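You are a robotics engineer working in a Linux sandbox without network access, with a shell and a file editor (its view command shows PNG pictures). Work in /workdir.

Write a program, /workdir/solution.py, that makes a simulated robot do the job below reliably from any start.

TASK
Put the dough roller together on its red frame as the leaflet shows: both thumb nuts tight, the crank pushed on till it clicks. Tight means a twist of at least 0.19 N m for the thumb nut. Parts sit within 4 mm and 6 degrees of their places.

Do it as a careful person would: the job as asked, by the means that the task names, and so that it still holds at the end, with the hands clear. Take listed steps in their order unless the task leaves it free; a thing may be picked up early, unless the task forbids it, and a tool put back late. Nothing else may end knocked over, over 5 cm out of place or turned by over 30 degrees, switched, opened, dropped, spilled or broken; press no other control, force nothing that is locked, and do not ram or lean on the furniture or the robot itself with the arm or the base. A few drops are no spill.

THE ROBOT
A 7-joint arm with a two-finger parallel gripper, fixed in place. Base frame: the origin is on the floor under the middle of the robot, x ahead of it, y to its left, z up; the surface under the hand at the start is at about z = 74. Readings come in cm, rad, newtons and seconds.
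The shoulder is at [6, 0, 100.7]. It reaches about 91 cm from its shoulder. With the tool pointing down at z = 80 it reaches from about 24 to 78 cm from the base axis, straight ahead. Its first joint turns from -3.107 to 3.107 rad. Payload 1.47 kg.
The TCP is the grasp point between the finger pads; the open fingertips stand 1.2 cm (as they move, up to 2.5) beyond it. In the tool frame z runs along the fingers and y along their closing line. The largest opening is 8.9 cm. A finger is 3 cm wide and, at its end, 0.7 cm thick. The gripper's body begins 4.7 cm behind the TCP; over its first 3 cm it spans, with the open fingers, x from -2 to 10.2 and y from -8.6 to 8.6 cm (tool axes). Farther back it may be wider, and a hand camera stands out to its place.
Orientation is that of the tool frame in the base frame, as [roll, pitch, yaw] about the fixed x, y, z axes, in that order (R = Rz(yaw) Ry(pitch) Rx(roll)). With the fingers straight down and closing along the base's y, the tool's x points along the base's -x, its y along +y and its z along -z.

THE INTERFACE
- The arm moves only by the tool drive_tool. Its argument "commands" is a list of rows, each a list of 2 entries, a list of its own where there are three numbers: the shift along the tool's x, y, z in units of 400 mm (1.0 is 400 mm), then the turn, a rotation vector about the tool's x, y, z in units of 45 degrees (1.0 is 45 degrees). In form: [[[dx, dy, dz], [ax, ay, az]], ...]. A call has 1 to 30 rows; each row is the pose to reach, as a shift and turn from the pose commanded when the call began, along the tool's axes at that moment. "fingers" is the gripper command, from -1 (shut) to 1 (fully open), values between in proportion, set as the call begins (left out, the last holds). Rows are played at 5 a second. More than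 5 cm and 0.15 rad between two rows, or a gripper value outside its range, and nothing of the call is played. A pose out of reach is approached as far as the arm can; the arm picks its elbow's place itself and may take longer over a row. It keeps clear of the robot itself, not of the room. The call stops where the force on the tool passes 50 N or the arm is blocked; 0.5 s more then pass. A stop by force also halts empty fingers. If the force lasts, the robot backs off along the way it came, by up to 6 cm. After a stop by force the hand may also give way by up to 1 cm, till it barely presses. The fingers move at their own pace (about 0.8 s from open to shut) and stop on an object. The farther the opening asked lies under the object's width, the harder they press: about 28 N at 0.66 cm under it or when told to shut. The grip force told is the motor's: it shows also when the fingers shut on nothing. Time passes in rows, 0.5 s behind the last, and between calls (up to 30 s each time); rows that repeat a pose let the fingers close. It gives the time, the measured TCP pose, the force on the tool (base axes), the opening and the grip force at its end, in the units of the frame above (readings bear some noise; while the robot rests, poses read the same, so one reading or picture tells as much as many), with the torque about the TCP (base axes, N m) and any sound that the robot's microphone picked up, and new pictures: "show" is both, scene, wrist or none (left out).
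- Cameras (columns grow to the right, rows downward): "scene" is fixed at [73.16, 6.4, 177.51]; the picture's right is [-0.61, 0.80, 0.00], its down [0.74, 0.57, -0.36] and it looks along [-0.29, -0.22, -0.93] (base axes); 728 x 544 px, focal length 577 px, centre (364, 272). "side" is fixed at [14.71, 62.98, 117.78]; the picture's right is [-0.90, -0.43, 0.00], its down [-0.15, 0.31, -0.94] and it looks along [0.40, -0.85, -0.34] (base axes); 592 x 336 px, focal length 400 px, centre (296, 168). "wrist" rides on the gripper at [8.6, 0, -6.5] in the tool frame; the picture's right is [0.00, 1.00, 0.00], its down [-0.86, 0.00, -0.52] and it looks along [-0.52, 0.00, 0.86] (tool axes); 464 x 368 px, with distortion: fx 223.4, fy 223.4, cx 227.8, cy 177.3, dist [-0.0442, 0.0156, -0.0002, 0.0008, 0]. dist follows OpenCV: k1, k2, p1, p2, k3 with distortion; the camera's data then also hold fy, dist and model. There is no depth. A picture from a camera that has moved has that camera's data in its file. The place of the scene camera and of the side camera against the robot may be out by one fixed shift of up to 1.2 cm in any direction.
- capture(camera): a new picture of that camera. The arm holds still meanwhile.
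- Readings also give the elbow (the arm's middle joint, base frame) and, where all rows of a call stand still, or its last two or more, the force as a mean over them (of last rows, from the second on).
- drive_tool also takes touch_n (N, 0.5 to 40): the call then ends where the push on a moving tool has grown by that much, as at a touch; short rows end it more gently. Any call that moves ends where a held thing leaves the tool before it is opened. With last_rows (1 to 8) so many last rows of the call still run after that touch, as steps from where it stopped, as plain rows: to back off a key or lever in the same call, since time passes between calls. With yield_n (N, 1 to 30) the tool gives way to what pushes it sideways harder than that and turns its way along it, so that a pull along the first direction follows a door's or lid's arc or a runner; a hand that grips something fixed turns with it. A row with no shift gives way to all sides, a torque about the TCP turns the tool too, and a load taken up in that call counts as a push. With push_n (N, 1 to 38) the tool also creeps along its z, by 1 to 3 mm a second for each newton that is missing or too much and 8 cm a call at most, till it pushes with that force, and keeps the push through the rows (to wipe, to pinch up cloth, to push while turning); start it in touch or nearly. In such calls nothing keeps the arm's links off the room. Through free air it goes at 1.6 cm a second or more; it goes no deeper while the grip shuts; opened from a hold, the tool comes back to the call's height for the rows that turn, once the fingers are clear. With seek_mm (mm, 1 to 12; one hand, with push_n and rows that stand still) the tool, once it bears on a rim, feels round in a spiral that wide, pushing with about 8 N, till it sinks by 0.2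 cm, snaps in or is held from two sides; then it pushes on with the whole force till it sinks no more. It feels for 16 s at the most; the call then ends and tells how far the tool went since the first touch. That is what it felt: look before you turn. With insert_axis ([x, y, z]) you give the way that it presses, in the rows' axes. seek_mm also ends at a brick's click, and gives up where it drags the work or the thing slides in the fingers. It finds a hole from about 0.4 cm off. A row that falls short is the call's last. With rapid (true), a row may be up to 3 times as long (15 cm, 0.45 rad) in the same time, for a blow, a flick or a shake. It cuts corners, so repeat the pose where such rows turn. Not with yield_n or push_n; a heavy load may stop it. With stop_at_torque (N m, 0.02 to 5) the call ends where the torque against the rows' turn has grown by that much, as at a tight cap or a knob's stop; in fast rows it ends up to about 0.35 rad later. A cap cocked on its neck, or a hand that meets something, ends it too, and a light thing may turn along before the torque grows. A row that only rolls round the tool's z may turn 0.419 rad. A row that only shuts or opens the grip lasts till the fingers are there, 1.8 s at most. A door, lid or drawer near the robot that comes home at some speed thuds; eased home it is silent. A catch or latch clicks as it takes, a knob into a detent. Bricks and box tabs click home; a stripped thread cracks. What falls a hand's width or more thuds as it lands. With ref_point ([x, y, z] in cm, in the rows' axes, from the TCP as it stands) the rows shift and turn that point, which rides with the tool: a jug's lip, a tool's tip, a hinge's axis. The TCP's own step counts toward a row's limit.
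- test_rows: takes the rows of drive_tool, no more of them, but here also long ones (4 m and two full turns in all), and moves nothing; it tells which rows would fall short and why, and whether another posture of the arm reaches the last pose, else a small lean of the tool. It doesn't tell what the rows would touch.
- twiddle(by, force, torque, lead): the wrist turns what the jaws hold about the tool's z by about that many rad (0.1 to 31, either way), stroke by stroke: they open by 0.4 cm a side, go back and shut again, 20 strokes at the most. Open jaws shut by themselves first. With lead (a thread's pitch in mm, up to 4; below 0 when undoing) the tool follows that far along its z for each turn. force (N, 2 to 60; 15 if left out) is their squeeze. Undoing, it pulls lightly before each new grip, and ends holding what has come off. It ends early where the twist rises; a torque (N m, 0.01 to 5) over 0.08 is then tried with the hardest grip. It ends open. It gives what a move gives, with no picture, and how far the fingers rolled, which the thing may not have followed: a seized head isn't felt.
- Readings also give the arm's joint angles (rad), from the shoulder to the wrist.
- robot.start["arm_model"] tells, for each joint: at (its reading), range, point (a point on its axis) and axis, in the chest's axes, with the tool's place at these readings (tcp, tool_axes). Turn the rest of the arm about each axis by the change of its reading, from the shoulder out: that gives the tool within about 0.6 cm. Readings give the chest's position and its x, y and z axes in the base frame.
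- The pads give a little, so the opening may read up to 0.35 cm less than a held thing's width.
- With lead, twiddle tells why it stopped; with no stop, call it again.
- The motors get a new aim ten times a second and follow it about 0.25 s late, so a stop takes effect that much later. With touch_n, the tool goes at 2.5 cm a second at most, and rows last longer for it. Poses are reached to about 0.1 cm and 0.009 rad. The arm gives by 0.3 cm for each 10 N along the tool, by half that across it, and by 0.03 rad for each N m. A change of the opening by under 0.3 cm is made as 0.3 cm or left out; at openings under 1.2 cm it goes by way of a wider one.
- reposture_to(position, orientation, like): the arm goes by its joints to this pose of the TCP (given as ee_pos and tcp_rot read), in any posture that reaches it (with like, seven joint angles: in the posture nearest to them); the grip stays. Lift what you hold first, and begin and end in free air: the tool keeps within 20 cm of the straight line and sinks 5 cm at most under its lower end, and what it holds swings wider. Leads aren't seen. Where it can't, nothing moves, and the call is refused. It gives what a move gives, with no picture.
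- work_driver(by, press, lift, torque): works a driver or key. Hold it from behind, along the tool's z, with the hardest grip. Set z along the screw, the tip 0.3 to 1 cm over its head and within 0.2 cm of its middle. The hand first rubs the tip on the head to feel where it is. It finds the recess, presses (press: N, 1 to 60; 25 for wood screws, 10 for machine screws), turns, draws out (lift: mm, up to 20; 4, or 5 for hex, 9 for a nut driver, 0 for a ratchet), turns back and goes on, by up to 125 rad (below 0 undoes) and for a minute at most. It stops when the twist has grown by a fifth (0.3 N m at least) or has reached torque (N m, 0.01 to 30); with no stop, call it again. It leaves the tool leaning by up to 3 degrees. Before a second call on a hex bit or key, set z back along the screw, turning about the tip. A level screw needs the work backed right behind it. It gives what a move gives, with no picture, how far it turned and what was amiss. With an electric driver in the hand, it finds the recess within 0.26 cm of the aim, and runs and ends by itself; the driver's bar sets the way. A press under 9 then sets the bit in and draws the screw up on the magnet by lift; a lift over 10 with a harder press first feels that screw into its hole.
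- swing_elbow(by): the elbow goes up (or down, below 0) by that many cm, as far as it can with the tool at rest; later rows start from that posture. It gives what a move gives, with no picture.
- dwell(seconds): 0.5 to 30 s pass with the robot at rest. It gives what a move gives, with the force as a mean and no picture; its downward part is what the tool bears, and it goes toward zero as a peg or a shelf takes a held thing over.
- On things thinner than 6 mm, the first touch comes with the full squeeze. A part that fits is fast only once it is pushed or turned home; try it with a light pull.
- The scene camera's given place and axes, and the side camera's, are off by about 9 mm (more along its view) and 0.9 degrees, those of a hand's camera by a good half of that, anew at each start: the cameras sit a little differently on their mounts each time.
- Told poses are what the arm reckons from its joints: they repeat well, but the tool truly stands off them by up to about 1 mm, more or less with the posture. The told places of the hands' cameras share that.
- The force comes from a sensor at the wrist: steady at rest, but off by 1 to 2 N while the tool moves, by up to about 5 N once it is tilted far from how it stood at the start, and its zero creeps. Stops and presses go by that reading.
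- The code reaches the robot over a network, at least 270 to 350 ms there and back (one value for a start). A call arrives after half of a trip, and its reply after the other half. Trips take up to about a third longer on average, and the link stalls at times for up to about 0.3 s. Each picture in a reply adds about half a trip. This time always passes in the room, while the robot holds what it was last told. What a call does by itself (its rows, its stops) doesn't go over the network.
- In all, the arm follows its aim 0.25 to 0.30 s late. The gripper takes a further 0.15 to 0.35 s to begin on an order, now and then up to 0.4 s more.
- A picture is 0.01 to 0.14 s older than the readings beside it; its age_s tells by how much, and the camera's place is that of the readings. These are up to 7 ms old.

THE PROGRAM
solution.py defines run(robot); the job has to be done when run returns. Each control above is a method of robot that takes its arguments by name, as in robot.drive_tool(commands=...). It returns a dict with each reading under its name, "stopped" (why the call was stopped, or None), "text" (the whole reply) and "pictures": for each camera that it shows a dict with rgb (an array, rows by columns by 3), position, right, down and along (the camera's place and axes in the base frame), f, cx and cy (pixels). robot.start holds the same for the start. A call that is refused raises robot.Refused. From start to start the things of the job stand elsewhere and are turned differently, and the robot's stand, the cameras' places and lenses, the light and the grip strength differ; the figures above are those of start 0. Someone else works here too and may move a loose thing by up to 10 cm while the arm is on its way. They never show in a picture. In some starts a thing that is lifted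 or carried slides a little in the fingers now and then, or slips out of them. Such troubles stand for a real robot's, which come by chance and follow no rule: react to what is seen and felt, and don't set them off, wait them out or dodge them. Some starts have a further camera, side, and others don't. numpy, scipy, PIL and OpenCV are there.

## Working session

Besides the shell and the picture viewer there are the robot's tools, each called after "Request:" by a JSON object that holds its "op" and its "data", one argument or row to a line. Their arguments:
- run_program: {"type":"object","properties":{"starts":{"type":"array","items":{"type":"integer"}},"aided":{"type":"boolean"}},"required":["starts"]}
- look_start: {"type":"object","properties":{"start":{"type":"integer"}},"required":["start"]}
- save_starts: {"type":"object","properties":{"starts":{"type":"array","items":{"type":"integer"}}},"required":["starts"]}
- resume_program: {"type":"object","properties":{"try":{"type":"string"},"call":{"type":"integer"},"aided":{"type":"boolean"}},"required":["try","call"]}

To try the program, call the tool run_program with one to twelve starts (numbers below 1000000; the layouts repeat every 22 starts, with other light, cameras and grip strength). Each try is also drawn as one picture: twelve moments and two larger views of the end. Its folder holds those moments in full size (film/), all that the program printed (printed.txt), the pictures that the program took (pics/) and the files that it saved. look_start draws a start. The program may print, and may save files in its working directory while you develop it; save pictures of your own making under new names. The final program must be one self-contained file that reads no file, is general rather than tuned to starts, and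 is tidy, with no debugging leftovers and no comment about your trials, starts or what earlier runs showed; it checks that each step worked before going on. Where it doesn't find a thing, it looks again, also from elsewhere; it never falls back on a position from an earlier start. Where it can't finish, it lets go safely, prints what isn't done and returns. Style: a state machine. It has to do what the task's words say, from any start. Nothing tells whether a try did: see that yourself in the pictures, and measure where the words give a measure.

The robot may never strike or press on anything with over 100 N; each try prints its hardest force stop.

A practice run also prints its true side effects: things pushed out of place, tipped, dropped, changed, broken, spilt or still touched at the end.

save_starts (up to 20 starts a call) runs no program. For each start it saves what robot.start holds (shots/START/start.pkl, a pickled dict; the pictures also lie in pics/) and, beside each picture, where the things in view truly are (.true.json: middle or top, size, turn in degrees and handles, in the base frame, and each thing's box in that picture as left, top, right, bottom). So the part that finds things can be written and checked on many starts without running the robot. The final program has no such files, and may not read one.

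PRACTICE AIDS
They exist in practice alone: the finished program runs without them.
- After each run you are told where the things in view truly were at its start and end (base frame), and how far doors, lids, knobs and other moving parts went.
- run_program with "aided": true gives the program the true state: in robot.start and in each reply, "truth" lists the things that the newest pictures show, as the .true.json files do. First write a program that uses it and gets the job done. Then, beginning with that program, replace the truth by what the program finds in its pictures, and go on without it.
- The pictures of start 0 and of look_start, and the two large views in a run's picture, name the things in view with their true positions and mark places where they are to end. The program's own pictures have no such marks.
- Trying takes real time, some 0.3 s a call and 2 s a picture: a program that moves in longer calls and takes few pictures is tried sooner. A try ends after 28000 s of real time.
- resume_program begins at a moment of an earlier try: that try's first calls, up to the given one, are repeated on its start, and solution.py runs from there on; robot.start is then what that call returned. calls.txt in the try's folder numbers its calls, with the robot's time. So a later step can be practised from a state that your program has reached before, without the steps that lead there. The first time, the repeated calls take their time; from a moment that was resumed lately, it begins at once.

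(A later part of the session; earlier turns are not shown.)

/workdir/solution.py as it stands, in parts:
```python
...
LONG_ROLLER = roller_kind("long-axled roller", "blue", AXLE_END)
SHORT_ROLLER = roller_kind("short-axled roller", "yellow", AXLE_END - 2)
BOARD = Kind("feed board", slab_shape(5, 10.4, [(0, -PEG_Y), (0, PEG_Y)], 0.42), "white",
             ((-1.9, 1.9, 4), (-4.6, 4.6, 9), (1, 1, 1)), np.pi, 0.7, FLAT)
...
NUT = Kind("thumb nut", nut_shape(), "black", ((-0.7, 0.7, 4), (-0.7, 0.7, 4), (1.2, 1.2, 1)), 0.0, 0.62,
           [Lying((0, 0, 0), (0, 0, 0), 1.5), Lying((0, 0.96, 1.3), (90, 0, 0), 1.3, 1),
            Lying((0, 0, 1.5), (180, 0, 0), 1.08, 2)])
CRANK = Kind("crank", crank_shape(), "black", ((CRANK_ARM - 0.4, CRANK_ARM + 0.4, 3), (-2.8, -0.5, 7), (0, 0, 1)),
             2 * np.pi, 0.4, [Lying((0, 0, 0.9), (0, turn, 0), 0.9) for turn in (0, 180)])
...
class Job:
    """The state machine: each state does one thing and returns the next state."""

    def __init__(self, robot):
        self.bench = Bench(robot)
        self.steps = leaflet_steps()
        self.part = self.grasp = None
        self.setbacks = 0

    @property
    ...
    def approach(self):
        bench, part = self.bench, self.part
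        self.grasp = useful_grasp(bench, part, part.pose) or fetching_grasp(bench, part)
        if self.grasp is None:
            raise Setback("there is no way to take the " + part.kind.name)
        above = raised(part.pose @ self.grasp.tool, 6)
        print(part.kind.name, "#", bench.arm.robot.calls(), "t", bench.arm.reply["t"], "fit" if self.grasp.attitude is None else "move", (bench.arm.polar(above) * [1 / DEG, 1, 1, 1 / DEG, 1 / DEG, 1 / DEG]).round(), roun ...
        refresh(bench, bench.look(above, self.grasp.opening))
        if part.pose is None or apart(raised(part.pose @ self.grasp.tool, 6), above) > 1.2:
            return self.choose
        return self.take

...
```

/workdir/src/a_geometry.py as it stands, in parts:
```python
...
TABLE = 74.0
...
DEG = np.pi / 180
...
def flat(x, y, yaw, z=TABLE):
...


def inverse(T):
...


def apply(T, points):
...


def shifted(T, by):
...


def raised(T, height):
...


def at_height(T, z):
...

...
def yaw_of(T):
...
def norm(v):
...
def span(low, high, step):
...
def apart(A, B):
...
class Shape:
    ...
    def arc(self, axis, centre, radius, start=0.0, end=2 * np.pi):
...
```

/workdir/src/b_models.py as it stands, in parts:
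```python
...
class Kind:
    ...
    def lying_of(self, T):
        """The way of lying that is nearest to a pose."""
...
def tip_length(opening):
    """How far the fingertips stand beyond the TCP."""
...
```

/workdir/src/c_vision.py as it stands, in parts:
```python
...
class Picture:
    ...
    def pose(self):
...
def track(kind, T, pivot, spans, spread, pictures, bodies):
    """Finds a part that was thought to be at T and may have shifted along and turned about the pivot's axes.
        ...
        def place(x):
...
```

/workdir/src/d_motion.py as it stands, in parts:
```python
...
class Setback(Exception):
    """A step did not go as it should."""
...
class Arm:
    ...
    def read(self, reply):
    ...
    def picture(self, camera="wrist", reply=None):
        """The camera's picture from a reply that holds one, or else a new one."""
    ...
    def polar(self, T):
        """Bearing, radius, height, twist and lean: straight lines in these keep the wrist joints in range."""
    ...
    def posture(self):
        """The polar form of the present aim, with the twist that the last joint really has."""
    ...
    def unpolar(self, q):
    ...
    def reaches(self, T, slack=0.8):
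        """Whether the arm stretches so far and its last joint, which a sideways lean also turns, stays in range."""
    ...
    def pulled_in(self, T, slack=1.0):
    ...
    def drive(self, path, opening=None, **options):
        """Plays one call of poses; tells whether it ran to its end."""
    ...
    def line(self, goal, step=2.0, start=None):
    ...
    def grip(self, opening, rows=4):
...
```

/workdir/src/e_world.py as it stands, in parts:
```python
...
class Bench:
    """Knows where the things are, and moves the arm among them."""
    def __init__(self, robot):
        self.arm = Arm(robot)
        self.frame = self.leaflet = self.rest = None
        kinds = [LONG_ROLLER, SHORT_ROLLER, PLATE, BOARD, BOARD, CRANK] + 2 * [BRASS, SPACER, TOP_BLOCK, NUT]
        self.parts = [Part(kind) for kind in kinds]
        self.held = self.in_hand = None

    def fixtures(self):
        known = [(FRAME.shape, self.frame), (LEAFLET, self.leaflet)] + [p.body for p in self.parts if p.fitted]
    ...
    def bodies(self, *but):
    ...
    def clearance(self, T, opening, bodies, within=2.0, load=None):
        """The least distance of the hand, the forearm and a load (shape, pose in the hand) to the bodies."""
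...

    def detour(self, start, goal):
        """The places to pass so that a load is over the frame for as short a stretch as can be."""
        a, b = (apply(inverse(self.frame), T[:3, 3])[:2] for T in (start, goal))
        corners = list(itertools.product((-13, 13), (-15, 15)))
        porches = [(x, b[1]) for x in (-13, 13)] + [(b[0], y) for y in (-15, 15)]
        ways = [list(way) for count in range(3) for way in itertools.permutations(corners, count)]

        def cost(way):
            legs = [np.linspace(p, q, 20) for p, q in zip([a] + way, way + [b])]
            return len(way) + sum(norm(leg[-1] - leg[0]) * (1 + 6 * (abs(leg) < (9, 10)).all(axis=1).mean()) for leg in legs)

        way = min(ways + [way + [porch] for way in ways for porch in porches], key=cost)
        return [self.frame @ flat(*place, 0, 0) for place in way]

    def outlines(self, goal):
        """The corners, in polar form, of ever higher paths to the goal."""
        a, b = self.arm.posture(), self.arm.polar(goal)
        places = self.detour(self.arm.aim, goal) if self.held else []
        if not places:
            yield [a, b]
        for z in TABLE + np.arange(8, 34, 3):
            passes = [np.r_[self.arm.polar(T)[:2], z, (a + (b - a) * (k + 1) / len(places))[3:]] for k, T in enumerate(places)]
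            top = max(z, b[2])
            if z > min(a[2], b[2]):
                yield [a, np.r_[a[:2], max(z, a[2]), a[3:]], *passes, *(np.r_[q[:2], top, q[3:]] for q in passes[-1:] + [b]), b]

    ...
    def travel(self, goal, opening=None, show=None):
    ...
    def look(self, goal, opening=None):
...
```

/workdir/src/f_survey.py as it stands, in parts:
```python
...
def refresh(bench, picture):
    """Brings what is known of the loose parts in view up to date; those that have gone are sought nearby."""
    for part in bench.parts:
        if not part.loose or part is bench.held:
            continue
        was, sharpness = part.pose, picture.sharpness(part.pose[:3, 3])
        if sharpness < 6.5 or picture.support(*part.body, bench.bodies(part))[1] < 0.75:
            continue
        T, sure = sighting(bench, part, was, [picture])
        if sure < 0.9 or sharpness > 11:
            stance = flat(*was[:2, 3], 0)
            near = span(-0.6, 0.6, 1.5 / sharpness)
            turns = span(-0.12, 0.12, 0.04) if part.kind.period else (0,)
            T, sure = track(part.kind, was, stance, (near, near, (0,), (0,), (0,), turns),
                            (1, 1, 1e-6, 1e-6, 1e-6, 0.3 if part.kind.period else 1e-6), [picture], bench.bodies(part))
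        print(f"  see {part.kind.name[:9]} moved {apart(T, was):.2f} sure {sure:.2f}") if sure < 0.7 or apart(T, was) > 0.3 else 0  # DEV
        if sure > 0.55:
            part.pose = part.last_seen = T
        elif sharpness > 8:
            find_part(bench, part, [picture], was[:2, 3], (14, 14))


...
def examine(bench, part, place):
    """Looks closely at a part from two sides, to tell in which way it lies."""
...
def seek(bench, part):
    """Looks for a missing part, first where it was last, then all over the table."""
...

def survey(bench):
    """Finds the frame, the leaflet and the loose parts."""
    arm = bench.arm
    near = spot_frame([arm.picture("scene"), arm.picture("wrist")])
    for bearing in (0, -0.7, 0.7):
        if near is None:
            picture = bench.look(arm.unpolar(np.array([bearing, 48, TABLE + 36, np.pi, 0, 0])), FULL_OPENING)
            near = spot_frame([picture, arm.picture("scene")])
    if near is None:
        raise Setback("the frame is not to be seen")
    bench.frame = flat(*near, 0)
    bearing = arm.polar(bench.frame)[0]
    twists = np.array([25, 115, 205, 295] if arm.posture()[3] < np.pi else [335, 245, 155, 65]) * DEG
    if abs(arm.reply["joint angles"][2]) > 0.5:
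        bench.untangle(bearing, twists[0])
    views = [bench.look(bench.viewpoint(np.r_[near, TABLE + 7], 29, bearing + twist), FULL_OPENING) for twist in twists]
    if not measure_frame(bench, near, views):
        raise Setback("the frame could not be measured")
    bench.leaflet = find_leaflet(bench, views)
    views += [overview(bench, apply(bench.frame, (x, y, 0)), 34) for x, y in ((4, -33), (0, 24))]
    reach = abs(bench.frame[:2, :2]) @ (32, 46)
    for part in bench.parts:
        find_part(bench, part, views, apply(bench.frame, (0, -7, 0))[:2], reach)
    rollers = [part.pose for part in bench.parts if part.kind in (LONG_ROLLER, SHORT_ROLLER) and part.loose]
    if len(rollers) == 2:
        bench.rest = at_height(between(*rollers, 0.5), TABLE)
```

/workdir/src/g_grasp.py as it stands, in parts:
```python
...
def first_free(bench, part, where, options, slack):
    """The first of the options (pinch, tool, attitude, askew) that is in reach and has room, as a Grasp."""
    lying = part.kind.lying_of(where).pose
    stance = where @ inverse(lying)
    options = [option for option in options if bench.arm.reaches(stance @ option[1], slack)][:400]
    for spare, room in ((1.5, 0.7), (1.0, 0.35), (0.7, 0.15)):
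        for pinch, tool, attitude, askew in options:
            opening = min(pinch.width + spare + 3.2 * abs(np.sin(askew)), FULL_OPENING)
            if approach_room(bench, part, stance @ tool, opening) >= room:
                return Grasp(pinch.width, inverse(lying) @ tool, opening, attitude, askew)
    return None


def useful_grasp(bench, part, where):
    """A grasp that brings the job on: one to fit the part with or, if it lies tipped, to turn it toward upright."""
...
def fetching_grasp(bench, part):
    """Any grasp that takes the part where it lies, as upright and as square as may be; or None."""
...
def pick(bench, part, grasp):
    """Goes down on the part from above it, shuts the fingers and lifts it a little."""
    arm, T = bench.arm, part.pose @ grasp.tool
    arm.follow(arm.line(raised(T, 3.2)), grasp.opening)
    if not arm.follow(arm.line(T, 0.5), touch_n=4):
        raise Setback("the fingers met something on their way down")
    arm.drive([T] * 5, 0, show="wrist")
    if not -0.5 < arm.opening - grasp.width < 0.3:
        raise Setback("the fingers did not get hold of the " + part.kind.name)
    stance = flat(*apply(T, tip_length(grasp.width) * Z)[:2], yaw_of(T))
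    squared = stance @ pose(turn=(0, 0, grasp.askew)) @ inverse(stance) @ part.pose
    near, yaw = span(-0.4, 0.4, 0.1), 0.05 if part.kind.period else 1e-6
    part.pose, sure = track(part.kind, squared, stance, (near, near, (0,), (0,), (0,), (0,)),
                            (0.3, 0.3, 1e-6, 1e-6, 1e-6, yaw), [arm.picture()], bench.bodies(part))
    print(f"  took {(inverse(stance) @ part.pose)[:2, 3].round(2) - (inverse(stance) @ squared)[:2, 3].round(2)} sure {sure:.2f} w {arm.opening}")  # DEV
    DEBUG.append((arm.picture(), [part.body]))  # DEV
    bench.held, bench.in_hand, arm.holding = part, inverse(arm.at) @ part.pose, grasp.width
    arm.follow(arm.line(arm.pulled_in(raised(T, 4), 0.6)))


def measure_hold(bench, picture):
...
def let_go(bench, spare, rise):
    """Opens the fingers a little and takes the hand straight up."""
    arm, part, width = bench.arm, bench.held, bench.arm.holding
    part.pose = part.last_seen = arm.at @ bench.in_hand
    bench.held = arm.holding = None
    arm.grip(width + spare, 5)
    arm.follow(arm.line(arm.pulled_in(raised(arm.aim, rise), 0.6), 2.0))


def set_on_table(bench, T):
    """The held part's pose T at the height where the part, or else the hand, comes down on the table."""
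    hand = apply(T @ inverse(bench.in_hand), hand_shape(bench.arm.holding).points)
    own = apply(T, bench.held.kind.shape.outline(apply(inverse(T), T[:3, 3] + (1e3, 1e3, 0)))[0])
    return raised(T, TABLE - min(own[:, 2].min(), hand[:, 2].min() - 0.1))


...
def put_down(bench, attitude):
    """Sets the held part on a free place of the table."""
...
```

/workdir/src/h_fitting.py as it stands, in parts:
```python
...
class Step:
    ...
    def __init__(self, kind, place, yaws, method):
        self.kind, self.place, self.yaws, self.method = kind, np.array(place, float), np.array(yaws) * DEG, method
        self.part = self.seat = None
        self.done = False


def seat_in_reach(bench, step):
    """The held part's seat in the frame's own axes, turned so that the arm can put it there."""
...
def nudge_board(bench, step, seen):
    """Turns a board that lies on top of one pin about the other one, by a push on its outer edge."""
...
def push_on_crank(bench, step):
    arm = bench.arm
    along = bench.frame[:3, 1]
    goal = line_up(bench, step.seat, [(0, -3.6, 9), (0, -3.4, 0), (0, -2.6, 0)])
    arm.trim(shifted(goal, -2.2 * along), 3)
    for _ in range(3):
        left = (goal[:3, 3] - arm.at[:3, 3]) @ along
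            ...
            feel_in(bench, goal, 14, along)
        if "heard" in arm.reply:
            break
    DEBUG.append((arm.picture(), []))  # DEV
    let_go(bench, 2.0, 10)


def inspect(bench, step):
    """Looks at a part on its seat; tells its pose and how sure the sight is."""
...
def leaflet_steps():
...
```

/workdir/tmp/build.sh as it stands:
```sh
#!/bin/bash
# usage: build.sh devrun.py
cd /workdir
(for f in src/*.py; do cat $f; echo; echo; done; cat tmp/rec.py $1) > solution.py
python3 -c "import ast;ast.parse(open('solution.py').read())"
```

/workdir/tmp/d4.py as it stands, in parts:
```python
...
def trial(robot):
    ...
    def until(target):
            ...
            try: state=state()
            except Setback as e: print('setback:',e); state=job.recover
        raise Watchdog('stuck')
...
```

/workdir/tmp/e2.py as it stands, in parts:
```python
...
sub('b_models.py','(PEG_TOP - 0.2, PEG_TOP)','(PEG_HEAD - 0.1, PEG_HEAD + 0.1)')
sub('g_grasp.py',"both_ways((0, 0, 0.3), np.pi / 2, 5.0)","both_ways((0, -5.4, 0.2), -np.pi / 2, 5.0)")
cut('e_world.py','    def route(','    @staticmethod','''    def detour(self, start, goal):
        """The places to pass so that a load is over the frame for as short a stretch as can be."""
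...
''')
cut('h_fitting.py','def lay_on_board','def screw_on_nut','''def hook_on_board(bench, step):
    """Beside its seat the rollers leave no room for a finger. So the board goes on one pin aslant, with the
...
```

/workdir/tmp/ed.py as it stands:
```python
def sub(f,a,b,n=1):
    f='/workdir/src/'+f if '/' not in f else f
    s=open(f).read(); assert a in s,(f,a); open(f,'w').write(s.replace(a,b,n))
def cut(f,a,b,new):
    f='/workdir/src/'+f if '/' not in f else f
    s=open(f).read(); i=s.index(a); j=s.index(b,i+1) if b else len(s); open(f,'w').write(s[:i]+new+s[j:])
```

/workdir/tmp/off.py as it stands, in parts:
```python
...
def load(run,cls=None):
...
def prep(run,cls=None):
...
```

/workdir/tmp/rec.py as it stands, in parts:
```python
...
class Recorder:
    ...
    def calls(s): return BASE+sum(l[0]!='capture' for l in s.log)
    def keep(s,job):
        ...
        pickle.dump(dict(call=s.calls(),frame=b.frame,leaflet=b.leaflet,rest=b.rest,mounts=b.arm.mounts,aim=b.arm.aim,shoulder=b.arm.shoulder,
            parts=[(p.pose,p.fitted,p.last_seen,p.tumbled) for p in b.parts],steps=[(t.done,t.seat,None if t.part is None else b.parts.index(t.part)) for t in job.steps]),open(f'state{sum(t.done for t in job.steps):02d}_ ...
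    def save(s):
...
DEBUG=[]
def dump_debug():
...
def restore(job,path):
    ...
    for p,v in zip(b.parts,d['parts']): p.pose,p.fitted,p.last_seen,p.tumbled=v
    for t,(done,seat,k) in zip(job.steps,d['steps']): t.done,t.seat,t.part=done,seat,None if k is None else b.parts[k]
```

```bash
cd /workdir/tmp; cat > ../src/i_job.py <<'E'
# ---------------------------------------------------------------- the job

class Job:
    """The state machine: each state does one thing and returns the next state."""

    MOST_STATES, MOST_SETBACKS = 300, 7

    def __init__(self, robot):
        self.bench = Bench(robot)
        self.steps = leaflet_steps()
        self.part = self.grasp = self.setback = None
        self.setbacks = self.jams = self.nudges = 0

    @property
    def step(self):
        return next((step for step in self.steps if not step.done), None)

    def run(self, state):
        for _ in range(self.MOST_STATES):
            try:
                state = state()
            except (Setback, self.bench.arm.robot.Refused) as setback:
                print("setback:", setback)
                self.setback, self.setbacks = setback, self.setbacks + 1
                state = self.recover if self.setbacks <= self.MOST_SETBACKS else None
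            if state is None:
                break
        self.leave()

    def survey(self):
        survey(self.bench, self.setbacks)
        return self.choose

    def choose(self):
        """Picks the part for the next step of the leaflet."""
        bench = self.bench
        if bench.leaflet is None:
            return self.survey
        if self.step is None:
            return None
        parts = [part for part in bench.parts if part.kind is self.step.kind and not part.fitted]
        self.part = min(parts, key=lambda p: (not p.tumbled, p.pose is None, p.loose and bench.arm.polar(p.pose)[1]))
        return self.search if self.part.pose is None or self.part.tumbled else self.approach

    def search(self):
        if self.part.pose is None:
            seek(self.bench, self.part)
        if self.part.tumbled:
            examine(self.bench, self.part, self.part.pose[:3, 3])
        return self.choose

    def approach(self):
        """Goes above the part and makes sure that it still lies there."""
        bench, part = self.bench, self.part
        self.grasp = useful_grasp(bench, part, part.pose) or fetching_grasp(bench, part)
        if self.grasp is None:
            part.tumbled = True
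            raise Setback("there is no way to take the " + part.kind.name)
        above = raised(part.pose @ self.grasp.tool, 6)
        print(part.kind.name, "#", bench.arm.robot.calls(), "t", bench.arm.reply["t"], "fit" if self.grasp.attitude is None else "move", (bench.arm.polar(above) * [1 / DEG, 1, 1, 1 / DEG, 1 / DEG, 1 / DEG]).round(), round(self.grasp.opening, 1))  # DEV
        refresh(bench, bench.look(above, self.grasp.opening))
        if part.pose is None or apart(raised(part.pose @ self.grasp.tool, 6), above) > 1.2:
            return self.choose
        return self.take

    def take(self):
        pick(self.bench, self.part, self.grasp)
        self.jams = 0
        return self.fit if self.grasp.attitude is None else self.shift

    def shift(self):
        """Puts the part down where and how it can be taken for fitting."""
        put_down(self.bench, self.grasp.attitude)
        return self.choose

    def fit(self):
        step = self.step
        step.seat, self.nudges = seat_in_reach(self.bench, step), 0
        step.method(self.bench, step)
        return self.check

    def check(self):
        """Looks whether the part sits on its seat."""
        bench, step, part = self.bench, self.step, self.part
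        part.pose = part.last_seen = bench.frame @ step.seat
        part.pose, sure = inspect(bench, step)
        if sure < 0.5:
            part.pose, part.tumbled = None, True
            raise Setback("the %s is not on its seat" % part.kind.name)
        if not step.is_seat(inverse(bench.frame) @ part.pose):
            if part.kind is BOARD and self.nudges < 4:
                return self.nudge
            raise Setback("the %s does not sit right" % part.kind.name)
        part.fitted = step.done = True
        self.setbacks, bench.shunned = 0, []
        bench.arm.robot.keep(self)  # DEV
        return self.choose

    def nudge(self):
        self.nudges += 1
        nudge_board(self.bench, self.step, self.part.pose)
        return self.check

    def recover(self):
        """Gets the hand clear after a setback and decides where to take up the work again."""
        bench, arm, step = self.bench, self.bench.arm, self.step
        lost = bench.held is not None and isinstance(self.setback, Lost)
        if lost:
            note_loss(bench)
        bench.rise()
        if lost and step.seat is not None and apart(self.part.last_seen, at_height(bench.frame @ step.seat, self.part.last_seen[2, 3])) < 2:
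            return self.check
        if bench.held is None:
            return self.choose
        self.jams += 1
        if self.grasp.attitude is None and self.jams < 3:
            return self.fit
        put_down(bench, self.part.kind.lying_of(arm.at @ bench.in_hand).pose)
        return self.choose

    def leave(self):
        """Lets go of anything still held, takes the hand away and tells what is not done."""
        bench, arm = self.bench, self.bench.arm
        for last_move in (bench.rise, lambda: bench.held and put_down(bench, bench.held.kind.lyings[0].pose), bench.withdraw):
            try:
                last_move()
            except (Setback, arm.robot.Refused) as setback:
                print("setback:", setback)
        undone = [step.kind.name for step in self.steps if not step.done]
        print("Not done: " + ", ".join(undone) if undone else "The dough roller is put together.")
E
cat > e3.py <<'E'
from ed import *
sub('e_world.py','''        self.held = self.in_hand = None
''','''        self.held = self.in_hand = None
        self.shunned = []
''')
open('../src/e_world.py','a').write('''
    def rise(self):
        """Takes the hand straight up, till it is clear of what stands round it."""
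        arm = self.arm
        near_frame = self.frame is not None and apart(at_height(arm.at, TABLE), self.frame) < 16
        height = TABLE + (22 if near_frame else 10)
        if arm.at[2, 3] < height:
            arm.follow(arm.line(arm.pulled_in(at_height(arm.aim, height), 0.6)))

    def withdraw(self):
        bearing, _, _, twist, _, _ = self.arm.posture()
        self.travel(self.arm.unpolar(np.array([bearing, 40, TABLE + 32, twist, 0, 0])))
''')
sub('f_survey.py','def survey(bench):','def survey(bench, attempt):')
sub('f_survey.py','29, bearing + twist)','29 + attempt, bearing + twist)')
sub('f_survey.py','''        if not part.loose or part is bench.held:''','''        if not part.loose or part is bench.held or part.pose[2, 3] > TABLE + 4.5:''')
sub('g_grasp.py','''    options = [option for option in options if bench.arm.reaches(stance @ option[1], slack)][:400]
''','''    options = [option for option in options if bench.arm.reaches(stance @ option[1], slack)
               and not any(abs(stance @ option[1] - T).max() < 0.5 for T in bench.shunned)][:400]
''')
cut('g_grasp.py','''    if not arm.follow(arm.line(T, 0.5), touch_n=4):''','''    print(f"  took''','''    if not arm.follow(arm.line(T, 0.5), touch_n=4):
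        bench.shunned.append(T)
        raise Setback("the fingers met something on their way down")
    arm.drive([T] * 5, 0, show="wrist")
    if not -0.5 < arm.opening - grasp.width < 0.3 + 4.2 * abs(grasp.askew):
        arm.grip(grasp.opening)
        part.tumbled = bench.fumbled is part
        bench.fumbled = part
        raise Setback("the fingers did not get hold of the " + part.kind.name)
    stance = flat(*apply(T, tip_length(grasp.width) * Z)[:2], yaw_of(T))
    squared = stance @ pose(turn=(0, 0, grasp.askew)) @ inverse(stance) @ part.pose
    near, yaw = span(-0.4, 0.4, 0.1), 0.05 if part.kind.period else 1e-6
    turns = np.linspace(0, -grasp.askew, 9 if grasp.askew else 1)
    part.pose, sure = track(part.kind, squared, stance, (near, near, (0,), (0,), (0,), turns),
                            (0.3, 0.3, 1e-6, 1e-6, 1e-6, yaw), [arm.picture()], bench.bodies(part))
''')
sub('e_world.py','''        self.held = self.in_hand = None
''','''        self.held = self.in_hand = self.fumbled = None
''')
sub('g_grasp.py','''    arm, part, width = bench.arm, bench.held, bench.arm.holding
''','''    arm, part, width = bench.arm, bench.held, max(bench.arm.holding, bench.arm.opening)
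''')
sub('g_grasp.py','''def set_on_table''','''def note_loss(bench):
    """Marks the part that has left the fingers as lying anyhow near here, and opens the fingers again."""
    arm, part, width = bench.arm, bench.held, bench.arm.holding
    part.pose, part.last_seen, part.tumbled = None, arm.at @ bench.in_hand, True
    print("  lost at", (inverse(bench.frame) @ part.last_seen)[:3, 3].round(1), "#", arm.robot.calls())  # DEV
    bench.held = arm.holding = None
    arm.grip(width + 0.6)


def set_on_table''')
sub('h_fitting.py','''        self.part = self.seat = None
        self.done = False
''','''        self.seat, self.done = None, False

    def is_seat(self, T):
        """Whether a pose in the frame's axes is the seat; rollers and the crank may turn about their axles."""
        axes = (Y,) if self.kind in (LONG_ROLLER, SHORT_ROLLER, CRANK) else (Z,) if self.kind is NUT else (Y, Z)
        askew = max(norm((T - self.seat)[:3, :3] @ axis) for axis in axes)
        return apart(T, self.seat) < (0.4 if self.kind is CRANK else 0.3) and askew < 4.5 * DEG
''')
sub('h_fitting.py','''        if "heard" in arm.reply:
            break
    DEBUG.append((arm.picture(), []))  # DEV
    let_go(bench, 2.0, 10)
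''','''        if "heard" in arm.reply:
            return let_go(bench, 2.0, 10)
    arm.follow(arm.line(shifted(arm.aim, -2.5 * along), 0.3), touch_n=6)
    raise Setback("the crank does not click on")
''')
s=open('rec.py').read()
s=s.replace("(t.done,t.seat,None if t.part is None else b.parts.index(t.part))","(t.done,t.seat,None)").replace("t.done,t.seat,t.part=done,seat,None if k is None else b.parts[k]","t.done,t.seat=done,seat")
open('rec.py','w').write(s)
E
python3 e3.py
cat > d3.py <<'E'
VERBOSE=False
def prepare(job): return job.survey
def run(robot):
    import sys
    robot=Recorder(robot); np.set_printoptions(suppress=True)
    out=sys.stdout; sys.stdout=open('out.txt','w',buffering=1)
    try:
        job=Job(robot); job.run(prepare(job))
    except Exception:
        traceback.print_exc(file=sys.stdout); traceback.print_exc(limit=-1,file=out)
    finally:
        sys.stdout=out
        print('done',sum(s.done for s in job.steps),'setbacks',[l.strip()[9:50] for l in open('out.txt') if l.startswith('setback')])
        robot.save(); dump_debug()
E
cat d3.py > d4.py; cat >> d4.py <<'E'
LIMIT=[190,750]
def prepare(job):
    s=job.steps; job.steps=s[8:10]+s[:0]; job.steps=s[:3]+s[8:10]+s[-1:]; job.MOST_SETBACKS=3
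    return job.survey
E
cat > t13.py <<'E'
from off import *
# dry run of routes
b,P,log=prep('012_start0'); arm=b.arm
d=pickle.load(open('/workdir/runs/012_start0/state08_114.pkl','rb'))
for p,v in zip(b.parts,d['parts']): p.pose,p.fitted,p.last_seen,p.tumbled=v
b.rest=d['rest']
steps=leaflet_steps()
for k,step in ((3,steps[8]),(4,steps[9]),(2,steps[10]),(9,steps[12]),(5,steps[13])):
    part=b.parts[k]; g=useful_grasp(b,part,part.pose)
    if g is None: print('none',k); continue
    arm.aim=arm.at=raised(part.pose@g.tool,4); arm.reply['joint angles'][6]=np.pi-arm.polar(arm.aim)[3]
    b.held=part; b.in_hand=inverse(g.tool); arm.holding=arm.opening=g.width
    step.seat=seat_in_reach(b,step)
    def follow(path,*a,**kw):
        print(step.kind.name,len(path),[ (inverse(b.frame)@T)[:3,3].round().astype(int).tolist() for T in path[::2]], [round(b.clearance(T,arm.opening,b.bodies(),load=(part.kind.shape,b.in_hand)),2) for T in path[-12:]], arm.reaches(path[-1]), arm.polar(path[-1])*[57,1,1,57,57,57]); raise Setback('x')
    arm.follow=follow; t=time.time()
    try: step.method(b,step)
    except Setback as e: print(e,round(time.time()-t,1))
E
python3 t13.py; cd ..; tmp/build.sh tmp/d4.py
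```

```text
feed board 39 [[10, -11, 10], [10, -11, 17], [6, -12, 17], [2, -13, 17], [-1, -14, 17], [-5, -15, 17], [-9, -15, 17], [-13, -15, 17], [-12, -10, 17], [-12, -6, 17], [-12, -1, 17], [-13, 3, 17], [-13, 3, 22], [-6, 3, 22], [-6, 3, 21], [-6, 3, 19], [-6, 3, 18], [-6, 3, 16], [-5, 3, 15], [-4, 3, 15]] [2.0, np.float64(1.72), np.float64(1.28), np.float64(0.88), np.float64(0.82), np.float64(0.82), np.float64(0.82), np.float64(0.58), np.float64(0.58), np.float64(0.48), np.float64(0.26), np.float64(0.26)] True [-13.154  46.631  89.102 102.747  -6.627  28.079]
x 0.6
feed board 37 [[10, 12, 9], [10, 12, 11], [11, 10, 11], [11, 8, 11], [12, 7, 11], [12, 5, 11], [12, 3, 11], [13, 1, 11], [13, -1, 11], [13, -2, 11], [13, -3, 15], [13, -3, 22], [6, -3, 22], [6, -3, 21], [6, -3, 19], [6, -3, 18], [6, -3, 16], [5, -3, 15], [4, -3, 15]] [2.0, np.float64(1.72), np.float64(1.28), np.float64(0.88), np.float64(0.82), np.float64(0.82), np.float64(0.82), np.float64(0.55), np.float64(0.55), np.float64(0.48), np.float64(0.26), np.float64(0.26)] True [-16.6    56.583  89.102 285.264   8.312 -27.627]
x 0.7
top plate 18 [[7, 30, 10], [7, 30, 17], [6, 26, 20], [3, 20, 20], [0, 15, 20], [1, 8, 20], [0, 0, 20], [0, 0, 20], [0, 0, 18]] [2.0, 2.0, 2.0, 2.0, 2.0, 2.0, 2.0, 2.0, 2.0, np.float64(1.75), np.float64(0.9), np.float64(0.9)] True [-15.043  51.584  91.807 283.707   0.      0.   ]
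x 0.4
thumb nut 24 [[-8, -21, 10], [-8, -21, 17], [-6, -13, 17], [-6, -5, 17], [-7, 3, 17], [-10, 9, 17], [-13, 15, 17], [-6, 15, 17], [-2, 15, 20], [-2, 9, 20], [-2, 7, 20], [-2, 7, 18]] [2.0, 2.0, 2.0, 2.0, 2.0, 2.0, 2.0, 2.0, 2.0, np.float64(1.8), np.float64(1.0), np.float64(1.0)] True [ -8.121  48.301  92.395 187.249   0.      0.   ]
x 0.4
none 5
```

```bash
cd /workdir/tmp; cat > e4.py <<'E'
from ed import *
cut('e_world.py','    def detour(','    def outlines','''    def detour(self, start, goal):
        """The places to pass so that a load is over the frame for as short a stretch as can be."""
        a, b, hub = (complex(*apply(inverse(self.frame), p)[:2]) for p in (start[:3, 3], goal[:3, 3], self.arm.shoulder))
        corners = [complex(x, y) for x in (-15, 12) for y in (-15, 15)]
        porches = [complex(x, b.imag) for x in (-13, 13)] + [complex(b.real, y) for y in (-15, 15)]
        ways = [list(way) for count in range(3) for way in itertools.permutations(corners, count)]

        def cost(way):
            arcs = [hub + np.geomspace(p - hub, q - hub, 20) for p, q in zip([a] + way, way + [b])]
            over = [((abs(arc.real) < 9) & (abs(arc.imag) < 10)).mean() for arc in arcs]
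            return sum(1 + abs(arc[-1] - arc[0]) * (1 + 6 * share) for arc, share in zip(arcs, over))

        way = min(ways + [way + [porch] for way in ways for porch in porches], key=cost)
        return [self.frame @ flat(place.real, place.imag, 0, 0) for place in way]

''')
E
python3 e4.py; python3 t13.py | cut -c1-330; cd ..; tmp/build.sh tmp/d4.py
```

```text
feed board 40 [[10, -11, 10], [10, -11, 17], [6, -12, 17], [2, -13, 17], [-2, -14, 17], [-5, -15, 17], [-9, -15, 17], [-13, -15, 17], [-14, -13, 17], [-13, -8, 17], [-13, -3, 17], [-13, 1, 17], [-13, 3, 20], [-9, 3, 22], [-6, 3, 22], [-6, 3, 20], [-6, 3, 18], [-6, 3, 17], [-6, 3, 16], [-4, 3, 15]] [2.0, np.float64(1.72), np.floa
x 0.5
feed board 37 [[10, 12, 9], [10, 12, 11], [11, 10, 11], [11, 8, 11], [12, 7, 11], [12, 5, 11], [12, 3, 11], [13, 1, 11], [13, -1, 11], [13, -2, 11], [13, -3, 15], [13, -3, 22], [6, -3, 22], [6, -3, 21], [6, -3, 19], [6, -3, 18], [6, -3, 16], [5, -3, 15], [4, -3, 15]] [2.0, np.float64(1.72), np.float64(1.28), np.float64(0.88), np
x 0.6
top plate 18 [[7, 30, 10], [7, 30, 17], [6, 26, 20], [3, 20, 20], [0, 15, 20], [1, 8, 20], [0, 0, 20], [0, 0, 20], [0, 0, 18]] [2.0, 2.0, 2.0, 2.0, 2.0, 2.0, 2.0, 2.0, 2.0, np.float64(1.75), np.float64(0.9), np.float64(0.9)] True [-15.043  51.584  91.807 283.707   0.      0.   ]
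x 0.4
thumb nut 20 [[-8, -21, 10], [-10, -19, 14], [-15, -15, 14], [-13, -8, 14], [-12, 0, 14], [-13, 7, 14], [-13, 7, 20], [-6, 6, 20], [-2, 7, 20], [-2, 7, 18]] [2.0, 2.0, 2.0, 2.0, 2.0, 2.0, 2.0, 2.0, 2.0, np.float64(1.8), np.float64(1.0), np.float64(1.0)] True [ -8.121  48.301  92.395 187.249   0.      0.   ]
x 0.4
none 5
```

Request:
{"op": "run_program", "data": {
  "starts": [0,2,5,16]
}}

```text
start 0: the program ran to its end; ended at 365 s after 124 calls; force stops 0; side effects: none; picture: runs/014_start0/film.png
truly, at the start (base frame, cm): brass bearing block middle [58.5, -53.7, 74.9], turned 139.0 degrees; brass bearing block middle [50.3, -48.3, 74.9], turned -135.0 degrees; spacer block middle [39.3, -2.8, 75.7], turned 152.0 degrees; spacer block middle [48.3, -26.1, 75.7], turned -47.0 degrees; top block middle [55.1, -35.1, 75.2], turned 163.0 degrees; top block middle [42.8, -18.9, 75.2], turned -168.0 degrees; long-axled roller middle [43.5, 12.4, 76.4], turned 6.0 degrees; short-axled roller middle [50.4, 14.1, 76.4], turned 6.0 degrees; feed board middle [71.0, -1.7, 74.5], turned 173.0 degrees; feed board middle [71.3, -22.3, 74.5], turned -162.0 degrees; top plate middle [62.4, 16.0, 74.5], turned 69.0 degrees; crank middle [72.5, -31.0, 74.9], turned 9.0 degrees; thumb nut middle [65.3, -40.2, 74.7], turned 36.0 degrees; thumb nut middle [48.1, -34.3, 74.7], turned -180.0 degrees
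truly, at the end (base frame, cm): brass bearing block middle [55.8, -6.8, 80.1], turned -90.0 degrees; brass bearing block middle [55.8, -20.1, 80.1], turned -90.0 degrees; spacer block middle [39.3, -2.8, 75.7], turned 152.0 degrees; spacer block middle [48.3, -26.1, 75.7], turned -47.0 degrees; top block middle [55.1, -35.1, 75.2], turned 163.0 degrees; top block middle [42.8, -18.9, 75.2], turned -168.0 degrees; long-axled roller middle [55.9, -13.7, 80.9], turned -180.0 degrees; short-axled roller middle [50.2, 14.1, 76.4], turned 6.0 degrees; feed board middle [51.5, -13.5, 81.9], turned 90.0 degrees; feed board middle [60.2, -13.5, 81.9], turned -91.0 degrees; top plate middle [62.4, 16.0, 74.5], turned 69.0 degrees; crank middle [55.9, -24.3, 78.7], turned 176.0 degrees; thumb nut middle [65.3, -40.2, 74.7], turned 36.0 degrees; thumb nut middle [48.1, -34.3, 74.7], turned -180.0 degrees; roller rest middle [46.9, 13.2, 75.0], turned -84.0 degrees
done 6 setbacks ['the part has left the fingers']
real 398 in calls 321

start 2: the program ran to its end; ended at 551 s after 145 calls; force stops 0; side effects: none; picture: runs/014_start2/film.png
truly, at the start (base frame, cm): brass bearing block middle [56.4, -37.7, 74.9], turned -150.0 degrees; brass bearing block middle [67.9, -26.6, 74.9], turned 133.0 degrees; spacer block middle [56.0, -31.2, 75.7], turned -26.0 degrees; spacer block middle [36.4, -30.3, 75.7], turned -12.0 degrees; top block middle [66.5, -12.9, 75.2], turned 89.0 degrees; top block middle [69.3, -19.1, 75.2], turned 160.0 degrees; long-axled roller middle [45.3, 29.8, 76.4], turned -10.0 degrees; short-axled roller middle [52.4, 29.5, 76.4], turned -10.0 degrees; feed board middle [68.7, 16.6, 74.5], turned -89.0 degrees;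 feed board middle [40.4, -13.1, 74.5], turned -160.0 degrees; top plate middle [68.8, 31.7, 74.5], turned -138.0 degrees; crank middle [56.3, -20.4, 74.9], turned 16.0 degrees; thumb nut middle [79.7, -32.3, 74.7], turned 90.0 degrees; thumb nut middle [59.6, -11.4, 74.7], turned -135.0 degrees
truly, at the end (base frame, cm): brass bearing block middle [55.8, -5.0, 80.1], turned -90.0 degrees; brass bearing block middle [55.8, 8.1, 80.1], turned 90.0 degrees; spacer block middle [56.0, -31.2, 75.7], turned -26.0 degrees; spacer block middle [36.4, -30.3, 75.7], turned -12.0 degrees; top block middle [66.5, -12.9, 75.2], turned 89.0 degrees; top block middle [69.3, -19.1, 75.2], turned 160.0 degrees; long-axled roller middle [55.7, 1.0, 81.0], turned 0.0 degrees; short-axled roller middle [52.2, 29.6, 76.4], turned -9.0 degrees; feed board middle [58.3, 2.1, 77.3], turned -86.0 degrees; feed board middle [51.4, 1.6, 81.9], turned 90.0 degrees; top plate middle [68.8, 31.7, 74.5], turned -138.0 degrees; crank middle [56.3, -20.4, 74.9], turned 16.0 degrees; thumb nut middle [79.7, -32.3, 74.7], turned 90.0 degrees; thumb nut middle [59.6, -11.4, 74.7], turned -135.0 degrees
done 4 setbacks ['the part has left the fingers', 'the feed board is not on its seat', 'the feed board is not to be seen', 'the feed board is not to be seen', 'the feed board is not to be seen']
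real 501 in calls 394

start 5: the program ran to its end; ended at 350 s after 115 calls; force stops 0; side effects: none; picture: runs/014_start5/film.png
truly, at the start (base frame, cm): brass bearing block middle [59.0, -40.2, 74.9], turned -179.0 degrees; brass bearing block middle [69.3, -39.4, 74.9], turned -13.0 degrees; spacer block middle [38.1, -35.9, 75.7], turned 100.0 degrees; spacer block middle [42.0, -23.3, 75.7], turned 87.0 degrees; top block middle [47.4, -12.3, 75.2], turned -3.0 degrees; top block middle [59.5, -27.3, 75.2], turned -141.0 degrees; long-axled roller middle [47.2, 9.1, 76.4], turned 18.0 degrees; short-axled roller middle [53.6, 12.1, 76.4], turned 18.0 degrees; feed board middle [73.6, -3.2, 74.5], turned -141.0 degrees; feed board middle [73.7, -17.6, 74.5], turned -84.0 degrees; top plate middle [68.5, 11.9, 74.5], turned -81.0 degrees; crank middle [74.0, -29.4, 74.9], turned 8.0 degrees; thumb nut middle [62.7, -49.1, 74.7], turned -160.0 degrees; thumb nut middle [47.7, -38.7, 74.7], turned 179.0 degrees
truly, at the end (base frame, cm): brass bearing block middle [60.8, -20.1, 80.1], turned -90.0 degrees; brass bearing block middle [60.8, -6.9, 80.1], turned 90.0 degrees; spacer block middle [38.1, -35.9, 75.7], turned 100.0 degrees; spacer block middle [42.0, -23.3, 75.7], turned 87.0 degrees; top block middle [47.4, -12.3, 75.2], turned -3.0 degrees; top block middle [54.8, -29.3, 75.0], turned 64.0 degrees; long-axled roller middle [60.8, -13.8, 80.9], turned -180.0 degrees; short-axled roller middle [53.5, 12.1, 76.4], turned 18.0 degrees; feed board middle [56.4, -13.5, 81.9], turned -90.0 degrees; feed board middle [65.2, -13.5, 81.9], turned 90.0 degrees; top plate middle [68.5, 11.9, 74.5], turned -81.0 degrees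; crank middle [60.8, -24.3, 78.7], turned 8.0 degrees; thumb nut middle [62.7, -49.1, 74.7], turned -160.0 degrees; thumb nut middle [47.7, -38.7, 74.7], turned 179.0 degrees; roller rest middle [50.4, 10.7, 75.0], turned -72.0 degrees
done 6 setbacks []
real 382 in calls 299

start 16: the program ran to its end; ended at 314 s after 108 calls; force stops 0; side effects: none; picture: runs/014_start16/film.png
truly, at the start (base frame, cm): brass bearing block middle [34.9, 35.6, 74.9], turned 61.0 degrees; brass bearing block middle [67.0, 3.4, 74.9], turned 91.0 degrees; spacer block middle [67.1, 42.6, 75.7], turned 65.0 degrees; spacer block middle [48.9, 26.6, 75.7], turned -5.0 degrees; top block middle [60.1, 21.0, 75.2], turned 4.0 degrees; top block middle [63.6, 51.2, 75.2], turned 78.0 degrees; long-axled roller middle [25.4, 54.3, 76.4], turned 19.0 degrees; short-axled roller middle [31.7, 57.5, 76.4], turned 19.0 degrees; feed board middle [51.6, 54.5, 74.5], turned -158.0 degrees; feed board middle [76.7, 13.0, 74.5], turned -155.0 degrees; top plate middle [40.3, 63.3, 74.5], turned -49.0 degrees; crank middle [73.0, 37.1, 74.9], turned 32.0 degrees; thumb nut middle [62.8, 26.0, 74.7], turned -78.0 degrees; thumb nut middle [86.7, 26.8, 74.7], turned 58.0 degrees
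truly, at the end (base frame, cm): brass bearing block middle [57.2, 35.9, 80.1], turned 135.0 degrees; brass bearing block middle [47.8, 45.2, 80.1], turned 135.0 degrees; spacer block middle [67.1, 42.6, 75.7], turned 65.0 degrees; spacer block middle [48.9, 26.6, 75.7], turned -5.0 degrees; top block middle [60.1, 21.0, 75.2], turned 4.0 degrees; top block middle [63.6, 51.2, 75.2], turned 78.0 degrees; long-axled roller middle [52.7, 40.3, 80.9], turned -135.0 degrees; short-axled roller middle [31.5, 57.5, 76.4], turned 19.0 degrees; feed board middle [49.5, 37.3, 81.9], turned -45.0 degrees; feed board middle [55.6, 43.6, 81.9], turned -44.0 degrees; top plate middle [40.3, 63.3, 74.5], turned -49.0 degrees; crank middle [60.2, 32.9, 78.7], turned 46.0 degrees; thumb nut middle [62.8, 26.0, 74.7], turned -78.0 degrees; thumb nut middle [86.7, 26.8, 74.7], turned 58.0 degrees
done 6 setbacks []
real 367 in calls 262
```

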